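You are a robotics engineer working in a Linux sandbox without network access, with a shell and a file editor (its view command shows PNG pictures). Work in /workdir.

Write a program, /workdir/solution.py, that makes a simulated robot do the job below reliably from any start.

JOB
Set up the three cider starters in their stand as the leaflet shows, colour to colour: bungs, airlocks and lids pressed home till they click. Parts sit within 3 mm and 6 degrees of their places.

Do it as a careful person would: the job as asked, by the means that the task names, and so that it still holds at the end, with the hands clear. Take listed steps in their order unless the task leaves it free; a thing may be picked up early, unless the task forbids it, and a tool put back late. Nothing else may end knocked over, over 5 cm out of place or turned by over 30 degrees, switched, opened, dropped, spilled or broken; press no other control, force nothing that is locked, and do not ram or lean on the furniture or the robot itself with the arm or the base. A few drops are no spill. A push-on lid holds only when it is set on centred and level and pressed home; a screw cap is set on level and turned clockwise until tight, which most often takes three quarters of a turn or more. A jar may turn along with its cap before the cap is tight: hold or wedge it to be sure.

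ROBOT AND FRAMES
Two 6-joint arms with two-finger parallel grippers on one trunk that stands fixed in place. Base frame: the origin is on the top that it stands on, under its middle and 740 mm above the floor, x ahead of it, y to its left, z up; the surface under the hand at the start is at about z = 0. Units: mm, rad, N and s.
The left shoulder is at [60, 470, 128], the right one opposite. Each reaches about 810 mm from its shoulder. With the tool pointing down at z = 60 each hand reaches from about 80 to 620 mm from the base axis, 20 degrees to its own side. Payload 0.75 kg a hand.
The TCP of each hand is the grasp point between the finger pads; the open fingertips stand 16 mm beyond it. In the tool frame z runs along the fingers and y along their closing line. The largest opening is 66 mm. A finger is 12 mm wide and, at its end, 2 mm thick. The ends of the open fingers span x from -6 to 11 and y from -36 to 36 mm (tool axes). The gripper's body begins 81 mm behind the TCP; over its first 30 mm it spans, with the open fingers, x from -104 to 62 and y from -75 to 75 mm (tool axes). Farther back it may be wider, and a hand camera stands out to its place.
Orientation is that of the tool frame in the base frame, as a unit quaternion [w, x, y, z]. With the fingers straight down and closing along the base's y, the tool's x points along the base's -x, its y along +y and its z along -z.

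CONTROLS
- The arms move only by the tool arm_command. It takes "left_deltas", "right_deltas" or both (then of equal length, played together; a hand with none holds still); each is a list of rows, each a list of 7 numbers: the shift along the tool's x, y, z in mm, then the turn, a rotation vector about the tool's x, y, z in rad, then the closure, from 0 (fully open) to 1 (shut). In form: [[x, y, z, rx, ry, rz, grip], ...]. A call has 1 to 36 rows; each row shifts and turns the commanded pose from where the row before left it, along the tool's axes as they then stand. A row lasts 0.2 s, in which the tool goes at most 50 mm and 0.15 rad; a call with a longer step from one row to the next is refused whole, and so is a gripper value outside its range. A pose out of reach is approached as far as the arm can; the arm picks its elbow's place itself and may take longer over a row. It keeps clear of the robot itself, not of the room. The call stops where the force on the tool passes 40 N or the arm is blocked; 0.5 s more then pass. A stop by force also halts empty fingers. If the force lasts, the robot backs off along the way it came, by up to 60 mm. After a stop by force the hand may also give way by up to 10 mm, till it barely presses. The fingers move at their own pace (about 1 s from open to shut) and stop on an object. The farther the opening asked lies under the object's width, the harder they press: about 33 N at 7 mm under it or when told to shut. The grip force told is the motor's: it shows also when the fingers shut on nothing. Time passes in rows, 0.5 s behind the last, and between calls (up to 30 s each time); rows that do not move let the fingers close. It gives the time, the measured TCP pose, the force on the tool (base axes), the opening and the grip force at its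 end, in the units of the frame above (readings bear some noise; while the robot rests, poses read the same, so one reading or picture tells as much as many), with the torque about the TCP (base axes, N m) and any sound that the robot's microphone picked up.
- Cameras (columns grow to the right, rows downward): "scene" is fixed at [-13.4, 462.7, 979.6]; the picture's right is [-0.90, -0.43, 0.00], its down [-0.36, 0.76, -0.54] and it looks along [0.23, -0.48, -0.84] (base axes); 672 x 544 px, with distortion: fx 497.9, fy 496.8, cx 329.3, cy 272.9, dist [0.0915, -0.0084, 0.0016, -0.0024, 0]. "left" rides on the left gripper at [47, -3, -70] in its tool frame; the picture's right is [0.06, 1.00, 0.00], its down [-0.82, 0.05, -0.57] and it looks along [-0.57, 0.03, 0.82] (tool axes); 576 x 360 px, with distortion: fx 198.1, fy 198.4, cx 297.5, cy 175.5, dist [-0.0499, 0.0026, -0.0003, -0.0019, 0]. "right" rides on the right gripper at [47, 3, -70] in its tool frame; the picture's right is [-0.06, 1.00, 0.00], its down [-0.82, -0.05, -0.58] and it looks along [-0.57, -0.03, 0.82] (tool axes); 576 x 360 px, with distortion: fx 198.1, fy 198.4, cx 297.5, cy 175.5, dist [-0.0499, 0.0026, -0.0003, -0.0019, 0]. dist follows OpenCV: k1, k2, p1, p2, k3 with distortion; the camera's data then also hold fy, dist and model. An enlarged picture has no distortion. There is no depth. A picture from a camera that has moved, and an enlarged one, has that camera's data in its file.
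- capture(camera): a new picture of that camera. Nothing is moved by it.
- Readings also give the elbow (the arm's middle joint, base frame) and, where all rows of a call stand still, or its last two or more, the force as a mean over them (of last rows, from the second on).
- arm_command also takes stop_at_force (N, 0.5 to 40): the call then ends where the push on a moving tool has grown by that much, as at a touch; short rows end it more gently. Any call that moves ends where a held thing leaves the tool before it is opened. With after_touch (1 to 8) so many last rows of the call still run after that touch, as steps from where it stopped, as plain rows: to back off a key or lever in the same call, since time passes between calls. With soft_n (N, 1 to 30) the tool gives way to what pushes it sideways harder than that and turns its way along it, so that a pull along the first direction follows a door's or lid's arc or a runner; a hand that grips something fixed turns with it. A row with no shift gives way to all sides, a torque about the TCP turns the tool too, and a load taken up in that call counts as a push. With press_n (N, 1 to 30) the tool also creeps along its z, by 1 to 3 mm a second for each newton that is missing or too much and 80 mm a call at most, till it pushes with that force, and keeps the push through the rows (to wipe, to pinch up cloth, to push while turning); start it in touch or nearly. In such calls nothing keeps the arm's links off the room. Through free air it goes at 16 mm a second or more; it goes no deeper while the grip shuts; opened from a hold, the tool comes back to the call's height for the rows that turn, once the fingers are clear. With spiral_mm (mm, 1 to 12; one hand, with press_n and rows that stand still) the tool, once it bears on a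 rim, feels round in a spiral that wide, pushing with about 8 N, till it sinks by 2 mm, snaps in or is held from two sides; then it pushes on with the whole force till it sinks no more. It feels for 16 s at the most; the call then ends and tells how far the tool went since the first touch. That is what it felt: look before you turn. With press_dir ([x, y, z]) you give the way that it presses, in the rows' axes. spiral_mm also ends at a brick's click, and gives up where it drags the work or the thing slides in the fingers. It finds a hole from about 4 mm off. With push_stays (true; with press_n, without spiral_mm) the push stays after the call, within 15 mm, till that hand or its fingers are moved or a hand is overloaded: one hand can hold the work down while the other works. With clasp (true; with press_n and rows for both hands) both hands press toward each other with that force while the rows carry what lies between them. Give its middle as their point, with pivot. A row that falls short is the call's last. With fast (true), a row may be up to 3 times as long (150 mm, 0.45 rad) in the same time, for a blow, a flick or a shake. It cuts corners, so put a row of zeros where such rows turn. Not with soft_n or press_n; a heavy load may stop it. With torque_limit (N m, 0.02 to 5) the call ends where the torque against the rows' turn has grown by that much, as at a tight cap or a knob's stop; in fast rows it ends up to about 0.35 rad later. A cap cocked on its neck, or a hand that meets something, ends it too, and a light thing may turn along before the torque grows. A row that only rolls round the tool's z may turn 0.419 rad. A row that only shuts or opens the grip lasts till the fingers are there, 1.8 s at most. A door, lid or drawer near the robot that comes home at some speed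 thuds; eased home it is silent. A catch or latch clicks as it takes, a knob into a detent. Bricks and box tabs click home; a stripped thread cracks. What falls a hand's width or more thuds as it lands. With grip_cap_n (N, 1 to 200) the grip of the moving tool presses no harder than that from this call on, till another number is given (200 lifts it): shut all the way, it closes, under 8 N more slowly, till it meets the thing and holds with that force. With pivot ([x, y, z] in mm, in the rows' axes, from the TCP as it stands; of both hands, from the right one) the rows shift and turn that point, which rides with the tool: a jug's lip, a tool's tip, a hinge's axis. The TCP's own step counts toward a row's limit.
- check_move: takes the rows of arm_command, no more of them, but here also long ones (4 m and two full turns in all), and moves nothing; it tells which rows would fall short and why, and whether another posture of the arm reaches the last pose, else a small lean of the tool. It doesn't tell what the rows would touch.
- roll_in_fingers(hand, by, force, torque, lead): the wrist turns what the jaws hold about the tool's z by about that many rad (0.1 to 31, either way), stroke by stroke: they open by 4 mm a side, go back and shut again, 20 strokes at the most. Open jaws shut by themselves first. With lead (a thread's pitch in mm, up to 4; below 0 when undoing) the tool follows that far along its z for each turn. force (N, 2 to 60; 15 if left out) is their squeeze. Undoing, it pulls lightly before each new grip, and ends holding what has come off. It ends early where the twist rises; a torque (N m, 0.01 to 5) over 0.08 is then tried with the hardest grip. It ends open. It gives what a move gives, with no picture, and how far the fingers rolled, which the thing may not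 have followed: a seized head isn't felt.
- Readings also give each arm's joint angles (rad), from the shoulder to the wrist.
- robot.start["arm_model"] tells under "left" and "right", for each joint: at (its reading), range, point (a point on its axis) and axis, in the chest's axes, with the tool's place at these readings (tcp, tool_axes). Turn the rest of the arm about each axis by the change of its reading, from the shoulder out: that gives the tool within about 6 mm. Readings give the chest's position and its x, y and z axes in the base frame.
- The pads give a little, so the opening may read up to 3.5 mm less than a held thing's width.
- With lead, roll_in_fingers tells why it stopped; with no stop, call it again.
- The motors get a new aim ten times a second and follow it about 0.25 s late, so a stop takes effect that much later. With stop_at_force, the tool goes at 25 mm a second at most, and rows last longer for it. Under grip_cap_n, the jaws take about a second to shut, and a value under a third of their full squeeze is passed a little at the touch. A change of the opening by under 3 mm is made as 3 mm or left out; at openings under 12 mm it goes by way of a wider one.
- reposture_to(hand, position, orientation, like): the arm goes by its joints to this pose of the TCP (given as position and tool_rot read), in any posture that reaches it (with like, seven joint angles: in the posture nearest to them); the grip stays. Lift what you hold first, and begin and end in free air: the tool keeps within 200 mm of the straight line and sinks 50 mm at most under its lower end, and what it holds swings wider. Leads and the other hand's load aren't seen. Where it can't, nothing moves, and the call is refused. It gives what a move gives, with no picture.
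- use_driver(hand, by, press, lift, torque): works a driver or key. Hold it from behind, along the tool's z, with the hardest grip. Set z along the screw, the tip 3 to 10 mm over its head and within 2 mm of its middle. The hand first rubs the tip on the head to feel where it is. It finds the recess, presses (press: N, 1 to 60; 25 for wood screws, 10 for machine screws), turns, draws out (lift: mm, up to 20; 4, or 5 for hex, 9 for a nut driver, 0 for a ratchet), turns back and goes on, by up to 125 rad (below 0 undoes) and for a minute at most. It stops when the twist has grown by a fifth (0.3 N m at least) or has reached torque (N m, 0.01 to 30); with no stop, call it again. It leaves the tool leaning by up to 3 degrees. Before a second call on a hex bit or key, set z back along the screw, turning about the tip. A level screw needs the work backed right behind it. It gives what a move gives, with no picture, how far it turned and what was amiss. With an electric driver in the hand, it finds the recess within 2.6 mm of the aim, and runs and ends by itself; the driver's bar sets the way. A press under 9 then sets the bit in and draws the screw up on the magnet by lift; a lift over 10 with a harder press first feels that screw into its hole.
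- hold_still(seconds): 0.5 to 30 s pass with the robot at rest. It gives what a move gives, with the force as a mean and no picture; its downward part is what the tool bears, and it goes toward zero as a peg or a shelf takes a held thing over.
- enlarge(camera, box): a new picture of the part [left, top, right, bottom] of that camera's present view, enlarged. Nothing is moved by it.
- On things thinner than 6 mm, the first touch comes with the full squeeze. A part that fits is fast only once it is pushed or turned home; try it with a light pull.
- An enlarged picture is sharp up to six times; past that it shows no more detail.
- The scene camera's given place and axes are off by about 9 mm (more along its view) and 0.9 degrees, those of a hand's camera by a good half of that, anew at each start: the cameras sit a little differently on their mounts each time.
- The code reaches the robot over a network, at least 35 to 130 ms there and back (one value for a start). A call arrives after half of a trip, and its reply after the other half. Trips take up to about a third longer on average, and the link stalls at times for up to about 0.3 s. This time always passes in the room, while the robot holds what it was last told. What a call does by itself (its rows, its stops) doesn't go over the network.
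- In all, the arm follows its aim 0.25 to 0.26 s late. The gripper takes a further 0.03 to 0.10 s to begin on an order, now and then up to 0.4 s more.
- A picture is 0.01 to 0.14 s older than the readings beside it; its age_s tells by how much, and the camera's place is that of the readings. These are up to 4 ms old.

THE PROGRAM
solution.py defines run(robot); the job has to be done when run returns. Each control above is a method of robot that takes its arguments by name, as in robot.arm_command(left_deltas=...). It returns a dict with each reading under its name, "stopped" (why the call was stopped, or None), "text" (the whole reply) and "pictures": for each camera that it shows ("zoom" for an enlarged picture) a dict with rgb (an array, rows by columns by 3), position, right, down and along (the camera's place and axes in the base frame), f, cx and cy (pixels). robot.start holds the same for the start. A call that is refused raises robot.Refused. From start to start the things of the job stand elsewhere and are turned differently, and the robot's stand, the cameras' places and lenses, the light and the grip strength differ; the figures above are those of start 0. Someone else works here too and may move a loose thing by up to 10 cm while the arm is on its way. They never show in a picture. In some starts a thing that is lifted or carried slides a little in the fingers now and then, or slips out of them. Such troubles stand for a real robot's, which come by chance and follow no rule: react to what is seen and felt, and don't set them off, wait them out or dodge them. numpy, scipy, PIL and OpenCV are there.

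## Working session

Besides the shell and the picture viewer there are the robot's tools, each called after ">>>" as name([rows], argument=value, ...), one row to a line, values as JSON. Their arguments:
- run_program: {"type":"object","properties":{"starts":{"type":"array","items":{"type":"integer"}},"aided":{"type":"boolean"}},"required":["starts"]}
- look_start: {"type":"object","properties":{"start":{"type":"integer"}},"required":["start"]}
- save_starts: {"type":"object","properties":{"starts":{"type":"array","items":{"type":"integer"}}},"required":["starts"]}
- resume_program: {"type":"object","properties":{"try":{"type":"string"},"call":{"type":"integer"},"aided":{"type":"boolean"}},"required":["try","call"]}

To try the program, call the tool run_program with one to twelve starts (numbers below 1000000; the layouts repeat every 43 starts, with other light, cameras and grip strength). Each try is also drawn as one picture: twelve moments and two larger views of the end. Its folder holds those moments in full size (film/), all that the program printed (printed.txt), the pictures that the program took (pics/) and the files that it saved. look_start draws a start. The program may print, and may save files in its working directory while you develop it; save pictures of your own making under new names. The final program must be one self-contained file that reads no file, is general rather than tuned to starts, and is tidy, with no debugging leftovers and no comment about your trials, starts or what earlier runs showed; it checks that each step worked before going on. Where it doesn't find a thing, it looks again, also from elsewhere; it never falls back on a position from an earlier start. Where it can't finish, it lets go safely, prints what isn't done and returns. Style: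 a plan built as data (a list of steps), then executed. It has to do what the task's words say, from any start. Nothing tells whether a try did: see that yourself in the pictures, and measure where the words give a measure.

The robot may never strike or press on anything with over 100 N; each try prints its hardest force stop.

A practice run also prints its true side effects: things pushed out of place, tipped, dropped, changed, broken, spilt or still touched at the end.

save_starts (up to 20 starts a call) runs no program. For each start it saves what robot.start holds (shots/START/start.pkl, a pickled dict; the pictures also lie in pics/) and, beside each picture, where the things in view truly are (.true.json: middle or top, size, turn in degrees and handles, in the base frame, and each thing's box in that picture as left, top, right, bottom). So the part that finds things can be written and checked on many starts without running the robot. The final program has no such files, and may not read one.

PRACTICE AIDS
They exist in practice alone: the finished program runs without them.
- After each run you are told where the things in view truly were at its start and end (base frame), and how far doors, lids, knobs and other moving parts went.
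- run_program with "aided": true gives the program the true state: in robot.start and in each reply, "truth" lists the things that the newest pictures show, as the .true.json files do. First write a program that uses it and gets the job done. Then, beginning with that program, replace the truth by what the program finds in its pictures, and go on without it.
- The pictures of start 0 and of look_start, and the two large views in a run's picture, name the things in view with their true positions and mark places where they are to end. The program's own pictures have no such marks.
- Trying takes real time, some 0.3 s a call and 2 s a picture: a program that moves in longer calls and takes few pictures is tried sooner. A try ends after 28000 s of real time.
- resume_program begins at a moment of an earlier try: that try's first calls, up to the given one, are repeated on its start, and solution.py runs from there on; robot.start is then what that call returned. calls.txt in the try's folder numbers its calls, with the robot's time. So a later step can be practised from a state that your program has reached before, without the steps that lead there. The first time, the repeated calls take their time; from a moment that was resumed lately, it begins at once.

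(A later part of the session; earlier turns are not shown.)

>>> run_program(starts=[0,1,4,5,6,7,8,9,10,11,12,13], aided=true)

```text
start 0: the program ran to its end; ended at 878 s after 824 calls; force stops 0; side effects: none; picture: runs/020_start0/film.png
truly, at the start (base frame, mm): bottle stand middle [218.0, -155.0, 16.0], turned -159.0 degrees; yellow starter bottle middle [405.0, 260.0, 61.0], turned -155.0 degrees; float bell middle [454.0, -4.0, 17.0], turned -93.0 degrees; green starter bottle middle [469.0, 162.0, 61.0], turned -68.0 degrees; float bell middle [337.0, -383.0, 17.0], turned 102.0 degrees; red starter bottle middle [89.0, 295.0, 61.0], turned -153.0 degrees; float bell middle [258.0, -553.0, 17.0], turned -107.0 degrees; yellow bung middle [410.0, 55.0, 13.0], turned -137.0 degrees; yellow airlock middle [484.0, -462.0, 17.0], turned 35.0 degrees; yellow airlock lid middle [245.0, -493.0, 6.0], turned -7.0 degrees; green bung middle [219.0, 162.0, 13.0], turned 51.0 degrees; green airlock middle [436.0, -223.0, 17.0], turned -120.0 degrees; green airlock lid middle [260.0, -310.0, 6.0], turned 55.0 degrees; red bung middle [246.0, 93.0, 13.0], turned -117.0 degrees; red airlock middle [269.0, -421.0, 17.0], turned -20.0 degrees; red airlock lid middle [137.0, -338.0, 6.0], turned -44.0 degrees
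truly, at the end (base frame, mm): bottle stand middle [217.0, -156.0, 16.0], turned -159.0 degrees; yellow starter bottle middle [307.0, -125.0, 69.0], turned -99.0 degrees; green starter bottle middle [218.0, -160.0, 69.0], turned 15.0 degrees; float bell middle [219.0, -160.0, 165.0], turned 154.0 degrees; red starter bottle middle [130.0, -195.0, 69.0], turned -96.0 degrees; yellow bung middle [307.0, -125.0, 131.0], turned -145.0 degrees; yellow airlock middle [307.0, -125.0, 157.0], turned -88.0 degrees; yellow airlock lid middle [307.0, -125.0, 189.0], turned -44.0 degrees; green bung middle [218.0, -160.0, 131.0], turned 37.0 degrees; green airlock middle [218.0, -160.0, 157.0], turned -90.0 degrees; green airlock lid middle [218.0, -160.0, 189.0], turned -30.0 degrees; red bung middle [130.0, -195.0, 131.0], turned -94.0 degrees; red airlock middle [130.0, -195.0, 157.0], turned -89.0 degrees; red airlock lid middle [130.0, -195.0, 189.0], turned -33.0 degrees; airlock holder middle [390.0, -400.0, 13.0], turned -90.0 degrees
gauge [-5.1 -1.7] -0.24 err [0.7 0.6 1.1 0.5 0.4 0.9 0.4 0.8 0.3 0.8 1.  0.6 0.5 1.  0.2 0.8]  [] walls [ 736.  624. -828.] holder [ 396. -396.] leaflet [544. -88.]
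Trouble: the right arm cannot get there
All three starters are set up.
calls 824 t 877.9

start 1: the program ran to its end; ended at 1066 s after 940 calls; force stops 0; side effects: none; picture: runs/020_start1/film.png
truly, at the start (base frame, mm): bottle stand middle [427.0, 84.0, 16.0], turned 104.0 degrees; yellow starter bottle middle [202.0, 440.0, 61.0], turned -108.0 degrees; float bell middle [193.0, -158.0, 17.0], turned -31.0 degrees; green starter bottle middle [482.0, 324.0, 61.0], turned -84.0 degrees; float bell middle [254.0, -162.0, 17.0], turned 93.0 degrees; red starter bottle middle [217.0, 177.0, 61.0], turned -77.0 degrees; float bell middle [116.0, -181.0, 17.0], turned 76.0 degrees; yellow bung middle [267.0, 265.0, 13.0], turned 164.0 degrees; yellow airlock middle [277.0, -68.0, 17.0], turned -121.0 degrees; yellow airlock lid middle [192.0, -17.0, 6.0], turned 139.0 degrees; green bung middle [218.0, 96.0, 13.0], turned 91.0 degrees; green airlock middle [189.0, -378.0, 17.0], turned -56.0 degrees; green airlock lid middle [502.0, -236.0, 6.0], turned -14.0 degrees; red bung middle [331.0, 324.0, 13.0], turned -106.0 degrees; red airlock middle [333.0, -428.0, 17.0], turned 73.0 degrees; red airlock lid middle [339.0, -183.0, 6.0], turned 134.0 degrees
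truly, at the end (base frame, mm): bottle stand middle [426.0, 84.0, 16.0], turned 104.0 degrees; yellow starter bottle middle [446.0, -9.0, 69.0], turned -44.0 degrees; green starter bottle middle [422.0, 84.0, 69.0], turned -120.0 degrees; red starter bottle middle [398.0, 175.0, 69.0], turned -66.0 degrees; float bell middle [397.0, 176.0, 165.0], turned 122.0 degrees; yellow bung middle [446.0, -9.0, 131.0], turned -77.0 degrees; yellow airlock middle [446.0, -9.0, 157.0], turned -123.0 degrees; yellow airlock lid middle [446.0, -9.0, 189.0], turned -164.0 degrees; green bung middle [422.0, 84.0, 131.0], turned 116.0 degrees; green airlock middle [422.0, 84.0, 157.0], turned -136.0 degrees; green airlock lid middle [422.0, 84.0, 189.0], turned -67.0 degrees; red bung middle [398.0, 175.0, 131.0], turned -104.0 degrees; red airlock middle [398.0, 175.0, 157.0], turned -120.0 degrees; red airlock lid middle [398.0, 175.0, 189.0], turned -150.0 degrees; airlock holder middle [440.0, -250.0, 13.0], turned -90.0 degrees
gauge [-5.5  1.3] 0.32 err [0.2 0.3 0.5 0.8 0.5 0.6 0.1 0.4 0.2 0.6 0.2 0.5 0.5 0.3 0.4 0.6]  [] walls [ 784.  772. -676.] holder [ 444. -252.] leaflet [560.  24.]
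Trouble: the stand is out of sight
Trouble: the stand is out of sight
Trouble: the stand is out of sight
Trouble: the right arm cannot get there
Trouble: the right arm cannot get there
Trouble: the right arm cannot get there
All three starters are set up.
calls 940 t 1065.8

start 4: the program ran to its end; ended at 920 s after 824 calls; force stops 0; side effects: none; picture: runs/020_start4/film.png
truly, at the start (base frame, mm): bottle stand middle [381.0, 190.0, 16.0], turned 82.0 degrees; yellow starter bottle middle [442.0, 533.0, 61.0], turned -147.0 degrees; float bell middle [201.0, 161.0, 17.0], turned 42.0 degrees; green starter bottle middle [477.0, 397.0, 61.0], turned -5.0 degrees; float bell middle [264.0, -175.0, 17.0], turned -33.0 degrees; red starter bottle middle [502.0, 220.0, 61.0], turned 162.0 degrees; float bell middle [496.0, 134.0, 17.0], turned 160.0 degrees; yellow bung middle [282.0, 570.0, 13.0], turned 175.0 degrees; yellow airlock middle [458.0, -25.0, 17.0], turned -62.0 degrees; yellow airlock lid middle [369.0, -20.0, 6.0], turned -67.0 degrees; green bung middle [215.0, 245.0, 13.0], turned 14.0 degrees; green airlock middle [224.0, -18.0, 17.0], turned -2.0 degrees; green airlock lid middle [260.0, 136.0, 6.0], turned -87.0 degrees; red bung middle [311.0, 430.0, 13.0], turned -170.0 degrees; red airlock middle [457.0, -336.0, 17.0], turned 133.0 degrees; red airlock lid middle [324.0, -134.0, 6.0], turned -82.0 degrees
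truly, at the end (base frame, mm): bottle stand middle [381.0, 191.0, 16.0], turned 82.0 degrees; yellow starter bottle middle [363.0, 98.0, 69.0], turned 151.0 degrees; green starter bottle middle [376.0, 192.0, 69.0], turned -64.0 degrees; float bell middle [390.0, 285.0, 165.0], turned 14.0 degrees; red starter bottle middle [389.0, 286.0, 69.0], turned 163.0 degrees; yellow bung middle [363.0, 98.0, 131.0], turned 111.0 degrees; yellow airlock middle [363.0, 98.0, 157.0], turned -87.0 degrees; yellow airlock lid middle [363.0, 98.0, 189.0], turned -62.0 degrees; green bung middle [376.0, 192.0, 131.0], turned 29.0 degrees; green airlock middle [376.0, 192.0, 157.0], turned 167.0 degrees; green airlock lid middle [376.0, 192.0, 189.0], turned -74.0 degrees; red bung middle [389.0, 286.0, 131.0], turned 176.0 degrees; red airlock middle [389.0, 286.0, 157.0], turned 110.0 degrees; red airlock lid middle [389.0, 286.0, 189.0], turned 67.0 degrees; airlock holder middle [440.0, -150.0, 13.0], turned -90.0 degrees
gauge [ 1.  -0.8] 0.32 err [0.4 0.6 1.  1.1 0.8 0.2 0.6 0.6 1.4 0.5 0.8 0.2 0.6 0.3 0.2 0.7]  [] walls [ 784.  872. -572.] holder [ 436. -152.] leaflet [584. 132.]
Trouble: the red lid is not where it was
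All three starters are set up.
calls 824 t 920.1

start 5: the program ran to its end; ended at 1028 s after 891 calls; force stops 0; side effects: none; picture: runs/020_start5/film.png
truly, at the start (base frame, mm): bottle stand middle [375.0, 86.0, 16.0], turned -90.0 degrees; yellow starter bottle middle [214.0, 419.0, 61.0], turned -145.0 degrees; float bell middle [514.0, -202.0, 17.0], turned 19.0 degrees; green starter bottle middle [472.0, 308.0, 61.0], turned -142.0 degrees; float bell middle [283.0, -296.0, 17.0], turned 11.0 degrees; red starter bottle middle [178.0, 143.0, 61.0], turned -163.0 degrees; float bell middle [247.0, -371.0, 17.0], turned 163.0 degrees; yellow bung middle [325.0, 401.0, 13.0], turned -43.0 degrees; yellow airlock middle [349.0, -118.0, 17.0], turned 50.0 degrees; yellow airlock lid middle [514.0, -116.0, 6.0], turned -179.0 degrees; green bung middle [526.0, 470.0, 13.0], turned -120.0 degrees; green airlock middle [344.0, -206.0, 17.0], turned -104.0 degrees; green airlock lid middle [231.0, -37.0, 6.0], turned 58.0 degrees; red bung middle [469.0, 409.0, 13.0], turned 77.0 degrees; red airlock middle [488.0, 19.0, 17.0], turned -21.0 degrees; red airlock lid middle [317.0, -449.0, 6.0], turned -131.0 degrees
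truly, at the end (base frame, mm): bottle stand middle [374.0, 86.0, 16.0], turned -90.0 degrees; yellow starter bottle middle [378.0, 181.0, 69.0], turned -51.0 degrees; green starter bottle middle [377.0, 86.0, 69.0], turned 147.0 degrees; float bell middle [377.0, 86.0, 165.0], turned 112.0 degrees; red starter bottle middle [377.0, -9.0, 69.0], turned -86.0 degrees; yellow bung middle [378.0, 181.0, 131.0], turned -75.0 degrees; yellow airlock middle [378.0, 181.0, 157.0], turned -151.0 degrees; yellow airlock lid middle [378.0, 181.0, 189.0], turned 126.0 degrees; green bung middle [377.0, 86.0, 131.0], turned -178.0 degrees; green airlock middle [377.0, 86.0, 157.0], turned -144.0 degrees; green airlock lid middle [377.0, 86.0, 189.0], turned 71.0 degrees; red bung middle [377.0, -9.0, 131.0], turned 175.0 degrees; red airlock middle [377.0, -9.0, 157.0], turned -76.0 degrees; red airlock lid middle [377.0, -9.0, 189.0], turned 64.0 degrees; airlock holder middle [440.0, -250.0, 13.0], turned -90.0 degrees
gauge [-2.6  0.8] -0.02 err [0.8 0.7 0.7 0.7 1.1 0.6 0.6 0.2 0.6 0.6 0.8 0.7 0.4 0.3 0.9 0.2]  [] walls [ 784.  772. -672.] holder [ 444. -252.] leaflet [580. -20.]
Trouble: the stand is out of sight
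Trouble: the stand is out of sight
Trouble: the stand is out of sight
Trouble: the red airlock has been moved
All three starters are set up.
calls 891 t 1027.9

start 6: the program ran to its end; ended at 859 s after 679 calls; force stops 0; side effects: none; picture: runs/020_start6/film.png
truly, at the start (base frame, mm): bottle stand middle [329.0, 21.0, 16.0], turned 177.0 degrees; yellow starter bottle middle [382.0, 321.0, 61.0], turned 145.0 degrees; float bell middle [492.0, -284.0, 17.0], turned -53.0 degrees; green starter bottle middle [95.0, 321.0, 61.0], turned -167.0 degrees; float bell middle [206.0, -206.0, 17.0], turned 150.0 degrees; red starter bottle middle [292.0, 432.0, 61.0], turned -15.0 degrees; float bell middle [181.0, -252.0, 17.0], turned -84.0 degrees; yellow bung middle [418.0, 470.0, 13.0], turned 113.0 degrees; yellow airlock middle [314.0, -192.0, 17.0], turned -110.0 degrees; yellow airlock lid middle [33.0, -182.0, 6.0], turned -73.0 degrees; green bung middle [187.0, 305.0, 13.0], turned 34.0 degrees; green airlock middle [393.0, -113.0, 17.0], turned -84.0 degrees; green airlock lid middle [475.0, -109.0, 6.0], turned -77.0 degrees; red bung middle [181.0, -82.0, 13.0], turned 133.0 degrees; red airlock middle [314.0, -495.0, 17.0], turned 59.0 degrees; red airlock lid middle [264.0, -285.0, 6.0], turned -36.0 degrees
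truly, at the end (base frame, mm): bottle stand middle [329.0, 21.0, 16.0], turned 177.0 degrees; yellow starter bottle middle [292.0, -260.0, 27.0], turned 98.0 degrees; float bell middle [359.0, -595.0, 17.0], turned -98.0 degrees; green starter bottle middle [329.0, 17.0, 69.0], turned -5.0 degrees; float bell middle [221.0, -314.0, 11.0], turned -169.0 degrees; red starter bottle middle [233.0, 23.0, 69.0], turned -59.0 degrees; float bell middle [193.0, -318.0, 10.0], turned -163.0 degrees; yellow bung middle [231.0, -268.0, 27.0], turned -82.0 degrees; yellow airlock middle [205.0, -271.0, 27.0], turned -82.0 degrees; yellow airlock lid middle [33.0, -182.0, 6.0], turned -73.0 degrees; green bung middle [329.0, 17.0, 131.0], turned 14.0 degrees; green airlock middle [329.0, 17.0, 157.0], turned -87.0 degrees; green airlock lid middle [475.0, -109.0, 6.0], turned -77.0 degrees; red bung middle [233.0, 23.0, 131.0], turned 132.0 degrees; red airlock middle [233.0, 23.0, 157.0], turned -136.0 degrees; red airlock lid middle [253.0, -306.0, 6.0], turned -41.0 degrees
gauge [-7.9  0.1] 0.49 err [1.4 1.4 1.  0.2 1.  0.6 0.7 0.7 0.6 1.  0.8 0.8 0.2 0.9 0.9 0.4]  [] walls [ 740.  720. -728.] holder [ 396. -304.] leaflet [544. -44.]
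Trouble: the stand is out of sight
Trouble: the stand is out of sight
Trouble: the bell does not sit as it should
Trouble: the bell does not sit as it should
Trouble: the yellow airlock does not sit as it should
Traceback (most recent call last):
  File "solution.py", line 2061, in run
    try: _run(R)
         ~~~~^^^
  File "solution.py", line 1945, in run
    if not getattr(job, step)(*details):
           ~~~~~~~~~~~~~~~~~~^^^^^^^^^^
  File "solution.py", line 1929, in fit_all
    self.work(thing, lambda: thing.home, colour, True)
    ~~~~~~~~~^^^^^^^^^^^^^^^^^^^^^^^^^^^^^^^^^^^^^^^^^
  File "solution.py", line 1884, in work
    self.attempt(self.advance, thing, colour, direct)
    ~~~~~~~~~~~~^^^^^^^^^^^^^^^^^^^^^^^^^^^^^^^^^^^^^
  File "solution.py", line 1854, in attempt
    skill(*arguments)
    ~~~~~^^^^^^^^^^^^
  File "solution.py", line 1869, in advance
    self.search(world.stand if world.stand.lost else thing)
    ~~~~~~~~~~~^^^^^^^^^^^^^^^^^^^^^^^^^^^^^^^^^^^^^^^^^^^^
  File "solution.py", line 2005, in g
    try: r=f(self,*a,**k)
           ~^^^^^^^^^^^^^
  File "solution.py", line 1737, in search
    world.find_fixture(views, thing)
    ~~~~~~~~~~~~~~~~~~^^^^^^^^^^^^^^
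  File "solution.py", line 1207, in find_fixture
    fit = fit_shape(facing(views, thing.pose), OUTLINES["stand"], None, thing.pose, [5, 5, 0.1, 1e-3, 1e-3, 0.05])
  File "solution.py", line 2014, in fit_shape
    r=_fit(views,edges,colour,guess,*a,**k); DEV.fit=r
  File "solution.py", line 404, in fit_shape
    prior = np.diag(1 / np.r_[spread, 0.3 if any(views[0].distortion) else 1e-3] ** 2)
                                                 ~~~~~^^^
IndexError: list index out of range

calls 679 t 858.7

start 7: the program ran to its end; ended at 1018 s after 883 calls; force stops 0; side effects: none; picture: runs/020_start7/film.png
truly, at the start (base frame, mm): bottle stand middle [364.0, 39.0, 16.0], turned -88.0 degrees; yellow starter bottle middle [476.0, 218.0, 61.0], turned 89.0 degrees; float bell middle [518.0, -41.0, 17.0], turned -71.0 degrees; green starter bottle middle [497.0, 341.0, 61.0], turned -91.0 degrees; float bell middle [271.0, -420.0, 17.0], turned 46.0 degrees; red starter bottle middle [485.0, 92.0, 61.0], turned 31.0 degrees; float bell middle [252.0, -75.0, 17.0], turned 63.0 degrees; yellow bung middle [365.0, 401.0, 13.0], turned 55.0 degrees; yellow airlock middle [467.0, -24.0, 17.0], turned -97.0 degrees; yellow airlock lid middle [524.0, -286.0, 6.0], turned -30.0 degrees; green bung middle [238.0, 299.0, 13.0], turned -52.0 degrees; green airlock middle [222.0, -338.0, 17.0], turned 105.0 degrees; green airlock lid middle [206.0, 157.0, 6.0], turned -32.0 degrees; red bung middle [526.0, 437.0, 13.0], turned -98.0 degrees; red airlock middle [476.0, -110.0, 17.0], turned 103.0 degrees; red airlock lid middle [252.0, 0.0, 6.0], turned 107.0 degrees
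truly, at the end (base frame, mm): bottle stand middle [364.0, 39.0, 16.0], turned -88.0 degrees; yellow starter bottle middle [363.0, 134.0, 69.0], turned 44.0 degrees; green starter bottle middle [367.0, 39.0, 69.0], turned -159.0 degrees; float bell middle [366.0, 38.0, 165.0], turned -138.0 degrees; red starter bottle middle [371.0, -56.0, 69.0], turned -30.0 degrees; yellow bung middle [363.0, 134.0, 131.0], turned 28.0 degrees; yellow airlock middle [363.0, 134.0, 157.0], turned -150.0 degrees; yellow airlock lid middle [363.0, 134.0, 189.0], turned 66.0 degrees; green bung middle [367.0, 39.0, 131.0], turned -65.0 degrees; green airlock middle [367.0, 39.0, 157.0], turned -156.0 degrees; green airlock lid middle [367.0, 39.0, 189.0], turned -163.0 degrees; red bung middle [371.0, -56.0, 131.0], turned -159.0 degrees; red airlock middle [371.0, -56.0, 157.0], turned -120.0 degrees; red airlock lid middle [371.0, -56.0, 189.0], turned 102.0 degrees; airlock holder middle [440.0, -250.0, 13.0], turned -90.0 degrees
gauge [-3.2 -1.1] 0.58 err [0.2 0.1 0.6 0.6 0.5 0.8 0.3 0.9 0.5 0.5 0.7 0.4 1.1 0.4 1.  0.4]  [] walls [ 784.  772. -676.] holder [ 440. -256.] leaflet [584.  32.]
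Trouble: the stand is out of sight
Trouble: the stand is out of sight
Trouble: the stand is out of sight
Trouble: the stand is out of sight
All three starters are set up.
calls 883 t 1018.1

start 8: the program ran to its end; ended at 297 s after 243 calls; force stops 0; side effects: starter russet is still touched; picture: runs/020_start8/film.png
truly, at the start (base frame, mm): bottle stand middle [264.0, 14.0, 16.0], turned 89.0 degrees; yellow starter bottle middle [277.0, 311.0, 61.0], turned -171.0 degrees; float bell middle [182.0, 9.0, 17.0], turned 176.0 degrees; green starter bottle middle [414.0, 239.0, 61.0], turned 64.0 degrees; float bell middle [104.0, -273.0, 17.0], turned -145.0 degrees; red starter bottle middle [377.0, 95.0, 61.0], turned 61.0 degrees; float bell middle [161.0, -359.0, 17.0], turned 112.0 degrees; yellow bung middle [368.0, -44.0, 13.0], turned -160.0 degrees; yellow airlock middle [483.0, -316.0, 17.0], turned -15.0 degrees; yellow airlock lid middle [505.0, -389.0, 6.0], turned 56.0 degrees; green bung middle [22.0, 224.0, 13.0], turned -102.0 degrees; green airlock middle [394.0, -146.0, 17.0], turned -65.0 degrees; green airlock lid middle [34.0, -153.0, 6.0], turned 45.0 degrees; red bung middle [101.0, 307.0, 13.0], turned -21.0 degrees; red airlock middle [198.0, -214.0, 17.0], turned 115.0 degrees; red airlock lid middle [75.0, 57.0, 6.0], turned -3.0 degrees
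truly, at the end (base frame, mm): bottle stand middle [264.0, 14.0, 16.0], turned 89.0 degrees; yellow starter bottle middle [261.0, -80.0, 121.0], turned -98.0 degrees; float bell middle [182.0, 9.0, 17.0], turned 176.0 degrees; green starter bottle middle [259.0, 15.0, 69.0], turned -12.0 degrees; float bell middle [104.0, -273.0, 17.0], turned -145.0 degrees; red starter bottle middle [262.0, 110.0, 69.0], turned 27.0 degrees; float bell middle [161.0, -359.0, 17.0], turned 112.0 degrees; yellow bung middle [368.0, -44.0, 13.0], turned -160.0 degrees; yellow airlock middle [483.0, -316.0, 17.0], turned -15.0 degrees; yellow airlock lid middle [505.0, -389.0, 6.0], turned 56.0 degrees; green bung middle [22.0, 224.0, 13.0], turned -102.0 degrees; green airlock middle [394.0, -146.0, 17.0], turned -65.0 degrees; green airlock lid middle [34.0, -153.0, 6.0], turned 45.0 degrees; red bung middle [101.0, 307.0, 13.0], turned -21.0 degrees; red airlock middle [198.0, -214.0, 17.0], turned 115.0 degrees; red airlock lid middle [75.0, 57.0, 6.0], turned -3.0 degrees
gauge [-1.1  3.2] -0.77 err [0.8 0.5 0.2 0.4 0.1 0.8 0.7 0.4 0.3 0.9 1.2 0.7 0.2 0.5 0.4 0.4]  [] walls [ 688.  728. -724.] holder [ 344. -300.] leaflet [464. -40.]
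Trouble: the stand is out of sight
Trouble: the stand is out of sight
Trouble: the stand is out of sight
Trouble: no clear way for the left arm
Trouble: the stand is out of sight
Trouble: no clear way for the left arm
Trouble: the stand is out of sight
Trouble: the stand is out of sight
Trouble: the stand is out of sight
Trouble: no clear way for the left arm
ABORT
calls 243 t 297.1

start 9: the program ran to its end; ended at 935 s after 805 calls; force stops 0; side effects: none; picture: runs/020_start9/film.png
truly, at the start (base frame, mm): bottle stand middle [361.0, 171.0, 16.0], turned -92.0 degrees; yellow starter bottle middle [560.0, 554.0, 61.0], turned 34.0 degrees; float bell middle [233.0, 33.0, 17.0], turned -164.0 degrees; green starter bottle middle [498.0, 117.0, 61.0], turned 58.0 degrees; float bell middle [411.0, -25.0, 17.0], turned -161.0 degrees; red starter bottle middle [475.0, 263.0, 61.0], turned 174.0 degrees; float bell middle [296.0, -16.0, 17.0], turned -79.0 degrees; yellow bung middle [235.0, 216.0, 13.0], turned 99.0 degrees; yellow airlock middle [543.0, -196.0, 17.0], turned -63.0 degrees; yellow airlock lid middle [227.0, -176.0, 6.0], turned 39.0 degrees; green bung middle [263.0, 457.0, 13.0], turned 32.0 degrees; green airlock middle [487.0, -9.0, 17.0], turned 26.0 degrees; green airlock lid middle [367.0, -124.0, 6.0], turned -141.0 degrees; red bung middle [514.0, 407.0, 13.0], turned -75.0 degrees; red airlock middle [348.0, -220.0, 17.0], turned -98.0 degrees; red airlock lid middle [172.0, -326.0, 6.0], turned 125.0 degrees
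truly, at the end (base frame, mm): bottle stand middle [361.0, 171.0, 16.0], turned -92.0 degrees; yellow starter bottle middle [367.0, 267.0, 69.0], turned -7.0 degrees; green starter bottle middle [364.0, 172.0, 69.0], turned 40.0 degrees; float bell middle [365.0, 77.0, 165.0], turned -172.0 degrees; red starter bottle middle [362.0, 76.0, 69.0], turned 160.0 degrees; float bell middle [364.0, 174.0, 165.0], turned -41.0 degrees; yellow airlock lid middle [367.0, 267.0, 189.0], turned 58.0 degrees; green bung middle [364.0, 172.0, 131.0], turned -10.0 degrees; green airlock middle [364.0, 172.0, 157.0], turned -179.0 degrees; green airlock lid middle [364.0, 172.0, 189.0], turned -138.0 degrees; red bung middle [362.0, 76.0, 131.0], turned -124.0 degrees; red airlock middle [362.0, 76.0, 157.0], turned -87.0 degrees; red airlock lid middle [362.0, 76.0, 189.0], turned 12.0 degrees; airlock holder middle [440.0, -150.0, 13.0], turned -90.0 degrees
gauge [-1.8  0.3] -0.7 err [0.7 0.5 1.4 0.7 0.2 0.2 0.9 0.5 0.2 0.4 0.7 0.3 0.1 0.3 0.1 0.2]  [] walls [ 788.  884. -568.] holder [ 444. -144.] leaflet [572. 128.]
All three starters are set up.
calls 805 t 934.6

start 10: the program ran to its end; ended at 906 s after 759 calls; force stops 0; side effects: none; picture: runs/020_start10/film.png
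truly, at the start (base frame, mm): bottle stand middle [308.0, 69.0, 16.0], turned 179.0 degrees; yellow starter bottle middle [557.0, 329.0, 61.0], turned 89.0 degrees; float bell middle [343.0, -214.0, 17.0], turned -173.0 degrees; green starter bottle middle [263.0, 374.0, 61.0], turned -121.0 degrees; float bell middle [363.0, -274.0, 17.0], turned -43.0 degrees; red starter bottle middle [416.0, 422.0, 61.0], turned -100.0 degrees; float bell middle [176.0, -8.0, 17.0], turned -93.0 degrees; yellow bung middle [274.0, 505.0, 13.0], turned -32.0 degrees; yellow airlock middle [378.0, -397.0, 17.0], turned -115.0 degrees; yellow airlock lid middle [254.0, -204.0, 6.0], turned -36.0 degrees; green bung middle [120.0, 202.0, 13.0], turned 151.0 degrees; green airlock middle [357.0, -64.0, 17.0], turned -24.0 degrees; green airlock lid middle [353.0, -148.0, 6.0], turned -89.0 degrees; red bung middle [219.0, 276.0, 13.0], turned 29.0 degrees; red airlock middle [312.0, -302.0, 17.0], turned -85.0 degrees; red airlock lid middle [164.0, -295.0, 6.0], turned 134.0 degrees
truly, at the end (base frame, mm): bottle stand middle [307.0, 69.0, 16.0], turned 180.0 degrees; yellow starter bottle middle [401.0, 65.0, 69.0], turned 46.0 degrees; float bell middle [306.0, 66.0, 165.0], turned -19.0 degrees; green starter bottle middle [307.0, 64.0, 69.0], turned -126.0 degrees; float bell middle [211.0, 62.0, 165.0], turned -138.0 degrees; red starter bottle middle [211.0, 65.0, 69.0], turned -165.0 degrees; float bell middle [401.0, 65.0, 165.0], turned 159.0 degrees; yellow bung middle [401.0, 65.0, 131.0], turned -94.0 degrees; yellow airlock middle [401.0, 65.0, 157.0], turned -152.0 degrees; yellow airlock lid middle [401.0, 65.0, 189.0], turned -170.0 degrees; green bung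 middle [307.0, 64.0, 131.0], turned 169.0 degrees; green airlock middle [307.0, 64.0, 157.0], turned -88.0 degrees; green airlock lid middle [307.0, 64.0, 189.0], turned 47.0 degrees; red bung middle [211.0, 65.0, 131.0], turned 11.0 degrees; red airlock middle [211.0, 65.0, 157.0], turned -136.0 degrees; red airlock lid middle [211.0, 65.0, 189.0], turned -83.0 degrees
gauge [-4.7  2. ] -0.29 err [0.4 0.8 0.3 0.6 0.4 0.5 0.8 0.6 0.3 0.4 0.3 0.4 0.6 0.5 0.4 0.5]  [] walls [ 784.  772. -668.] holder [ 444. -248.] leaflet [540.  -8.]
Trouble: something is in the way of the right hand
All three starters are set up.
calls 759 t 905.5

start 11: the program ran to its end; ended at 533 s after 465 calls; force stops 1, the hardest at 40 N; side effects: none; picture: runs/020_start11/film.png
truly, at the start (base frame, mm): bottle stand middle [380.0, 150.0, 16.0], turned -90.0 degrees; yellow starter bottle middle [293.0, 445.0, 61.0], turned 175.0 degrees; float bell middle [539.0, -148.0, 17.0], turned 122.0 degrees; green starter bottle middle [582.0, 479.0, 61.0], turned -169.0 degrees; float bell middle [531.0, -256.0, 17.0], turned -6.0 degrees; red starter bottle middle [488.0, 180.0, 61.0], turned -92.0 degrees; float bell middle [196.0, -219.0, 17.0], turned -8.0 degrees; yellow bung middle [247.0, 138.0, 13.0], turned -157.0 degrees; yellow airlock middle [480.0, -162.0, 17.0], turned -86.0 degrees; yellow airlock lid middle [125.0, -153.0, 6.0], turned 54.0 degrees; green bung middle [274.0, 248.0, 13.0], turned -25.0 degrees; green airlock middle [118.0, -17.0, 17.0], turned -15.0 degrees; green airlock lid middle [282.0, 29.0, 6.0], turned 85.0 degrees; red bung middle [303.0, 595.0, 13.0], turned -175.0 degrees; red airlock middle [511.0, -11.0, 17.0],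 turned 87.0 degrees; red airlock lid middle [150.0, 119.0, 6.0], turned -121.0 degrees
truly, at the end (base frame, mm): bottle stand middle [380.0, 150.0, 16.0], turned -90.0 degrees; yellow starter bottle middle [384.0, 246.0, 69.0], turned 146.0 degrees; float bell middle [539.0, -148.0, 17.0], turned 122.0 degrees; green starter bottle middle [383.0, 150.0, 69.0], turned 143.0 degrees; float bell middle [531.0, -256.0, 17.0], turned -6.0 degrees; red starter bottle middle [384.0, 55.0, 69.0], turned -100.0 degrees; float bell middle [196.0, -219.0, 17.0], turned -8.0 degrees; yellow bung middle [384.0, 246.0, 131.0], turned -127.0 degrees; yellow airlock middle [480.0, -162.0, 17.0], turned -86.0 degrees; yellow airlock lid middle [125.0, -153.0, 6.0], turned 54.0 degrees; green bung middle [383.0, 150.0, 131.0], turned -96.0 degrees; green airlock middle [383.0, 150.0, 157.0], turned 165.0 degrees; green airlock lid middle [282.0, 29.0, 6.0], turned 85.0 degrees; red bung middle [384.0, 55.0, 131.0], turned 113.0 degrees; red airlock middle [384.0, 55.0, 157.0], turned -77.0 degrees; red airlock lid middle [150.0, 119.0, 6.0], turned -121.0 degrees
gauge [ 0.2 -1.7] -0.18 err [0.6 0.9 0.4 0.1 0.6 1.  0.7 0.4 0.2 0.2 1.  0.8 0.7 0.3 0.7 0.4]  [] walls [ 780.  888. -564.] holder [ 440. -148.] leaflet [584. 128.]
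Trouble: the green bung has been moved
Trouble: no way to move the yellow airlock
Trouble: no way to move the yellow airlock
Trouble: no way to move the yellow airlock
Trouble: no way to move the yellow airlock
Trouble: no way to move the yellow airlock
Trouble: no way to move the yellow airlock
Trouble: no way to move the yellow airlock
Trouble: no way to move the yellow airlock
Trouble: no way to move the yellow airlock
ABORT
calls 465 t 532.5

start 12: the program ran to its end; ended at 87 s after 68 calls; force stops 0; side effects: none; picture: runs/020_start12/film.png
truly, at the start (base frame, mm): bottle stand middle [402.0, 50.0, 16.0], turned -96.0 degrees; yellow starter bottle middle [378.0, 332.0, 61.0], turned 71.0 degrees; float bell middle [381.0, -176.0, 17.0], turned 59.0 degrees; green starter bottle middle [79.0, 248.0, 61.0], turned 178.0 degrees; float bell middle [300.0, -48.0, 17.0], turned 153.0 degrees; red starter bottle middle [540.0, 386.0, 61.0], turned 99.0 degrees; float bell middle [234.0, -235.0, 17.0], turned -85.0 degrees; yellow bung middle [223.0, 308.0, 13.0], turned 88.0 degrees; yellow airlock middle [136.0, -151.0, 17.0], turned 114.0 degrees; yellow airlock lid middle [320.0, -182.0, 6.0], turned 56.0 degrees; green bung middle [142.0, 328.0, 13.0], turned -31.0 degrees; green airlock middle [183.0, -42.0, 17.0], turned -67.0 degrees; green airlock lid middle [164.0, 65.0, 6.0], turned 13.0 degrees; red bung middle [233.0, 193.0, 13.0], turned -10.0 degrees; red airlock middle [528.0, -181.0, 17.0], turned 89.0 degrees; red airlock lid middle [511.0, -15.0, 6.0], turned -94.0 degrees
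truly, at the end (base frame, mm): bottle stand middle [402.0, 50.0, 16.0], turned -96.0 degrees; yellow starter bottle middle [378.0, 332.0, 61.0], turned 71.0 degrees; float bell middle [381.0, -176.0, 17.0], turned 59.0 degrees; green starter bottle middle [79.0, 248.0, 61.0], turned 178.0 degrees; float bell middle [300.0, -48.0, 17.0], turned 153.0 degrees; red starter bottle middle [540.0, 386.0, 61.0], turned 99.0 degrees; float bell middle [234.0, -235.0, 17.0], turned -85.0 degrees; yellow bung middle [223.0, 308.0, 13.0], turned 88.0 degrees; yellow airlock middle [136.0, -151.0, 17.0], turned 114.0 degrees; yellow airlock lid middle [320.0, -182.0, 6.0], turned 56.0 degrees; green bung middle [142.0, 328.0, 13.0], turned -31.0 degrees; green airlock middle [183.0, -42.0, 17.0], turned -67.0 degrees; green airlock lid middle [164.0, 65.0, 6.0], turned 13.0 degrees; red bung middle [233.0, 193.0, 13.0], turned -10.0 degrees; red airlock middle [528.0, -181.0, 17.0], turned 89.0 degrees; red airlock lid middle [511.0, -15.0, 6.0], turned -94.0 degrees
Traceback (most recent call last):
  File "solution.py", line 2061, in run
    try: _run(R)
         ~~~~^^^
  File "solution.py", line 1945, in run
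    if not getattr(job, step)(*details):
           ~~~~~~~~~~~~~~~~~~^^^^^^^^^^
  File "solution.py", line 1906, in survey
    world.first_survey()
    ~~~~~~~~~~~~~~~~~~^^
  File "solution.py", line 2005, in g
    try: r=f(self,*a,**k)
           ~^^^^^^^^^^^^^
  File "solution.py", line 1159, in first_survey
    self.find_bottles(views)
    ~~~~~~~~~~~~~~~~~^^^^^^^
  File "solution.py", line 1214, in find_bottles
    for _, colour, pose in bottles(views):
                           ~~~~~~~^^^^^^^
  File "solution.py", line 624, in bottles
    fit = fit_shape(seen, OUTLINES["bottle"], None, pose, [5, 5, 0.1, 1e-3, 1e-3, 1e-3], (3, 2, 2))
  File "solution.py", line 2014, in fit_shape
    r=_fit(views,edges,colour,guess,*a,**k); DEV.fit=r
  File "solution.py", line 404, in fit_shape
    prior = np.diag(1 / np.r_[spread, 0.3 if any(views[0].distortion) else 1e-3] ** 2)
                                                 ~~~~~^^^
IndexError: list index out of range

calls 68 t 87.5

start 13: the program ran to its end; ended at 1160 s after 1049 calls; force stops 0; side effects: none; picture: runs/020_start13/film.png
truly, at the start (base frame, mm): bottle stand middle [247.0, 120.0, 16.0], turned -11.0 degrees; yellow starter bottle middle [501.0, 274.0, 61.0], turned -103.0 degrees; float bell middle [220.0, -21.0, 17.0], turned -163.0 degrees; green starter bottle middle [396.0, 599.0, 61.0], turned -81.0 degrees; float bell middle [534.0, -232.0, 17.0], turned 167.0 degrees; red starter bottle middle [628.0, 393.0, 61.0], turned 123.0 degrees; float bell middle [509.0, -130.0, 17.0], turned -122.0 degrees; yellow bung middle [418.0, 251.0, 13.0], turned 29.0 degrees; yellow airlock middle [290.0, -131.0, 17.0], turned 79.0 degrees; yellow airlock lid middle [291.0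, -254.0, 6.0], turned -21.0 degrees; green bung middle [189.0, 442.0, 13.0], turned -104.0 degrees; green airlock middle [302.0, -19.0, 17.0], turned 1.0 degrees; green airlock lid middle [461.0, -345.0, 6.0], turned -124.0 degrees; red bung middle [327.0, 434.0, 13.0], turned -175.0 degrees; red airlock middle [435.0, -28.0, 17.0], turned 55.0 degrees; red airlock lid middle [149.0, -266.0, 6.0], turned 109.0 degrees
truly, at the end (base frame, mm): bottle stand middle [247.0, 120.0, 16.0], turned -11.0 degrees; yellow starter bottle middle [154.0, 141.0, 69.0], turned -148.0 degrees; green starter bottle middle [246.0, 123.0, 69.0], turned -122.0 degrees; float bell middle [339.0, 105.0, 165.0], turned -23.0 degrees; red starter bottle middle [340.0, 105.0, 69.0], turned 82.0 degrees; float bell middle [246.0, 125.0, 165.0], turned -77.0 degrees; yellow bung middle [154.0, 141.0, 131.0], turned -18.0 degrees; yellow airlock middle [154.0, 141.0, 157.0], turned -75.0 degrees; yellow airlock lid middle [154.0, 141.0, 189.0], turned 155.0 degrees; green bung middle [246.0, 123.0, 131.0], turned -147.0 degrees; green airlock middle [246.0, 123.0, 157.0], turned 73.0 degrees; green airlock lid middle [246.0, 123.0, 189.0], turned 64.0 degrees; red bung middle [340.0, 105.0, 131.0], turned 135.0 degrees; red airlock middle [340.0, 105.0, 157.0], turned 120.0 degrees; red airlock lid middle [340.0, 105.0, 189.0], turned 107.0 degrees; airlock holder middle [440.0, -200.0, 13.0], turned -90.0 degrees
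gauge [-7.1  1.9] -0.09 err [0.2 0.4 1.1 0.2 0.2 0.3 0.3 0.6 0.5 1.5 0.5 0.3 0.5 1.  0.5 0.3]  [] walls [ 788.  820. -624.] holder [ 448. -200.] leaflet [592. -28.]
Trouble: the green airlock does not go in
Trouble: the green airlock does not go in
Trouble: the red lid does not go in
All three starters are set up.
calls 1049 t 1160.2
```

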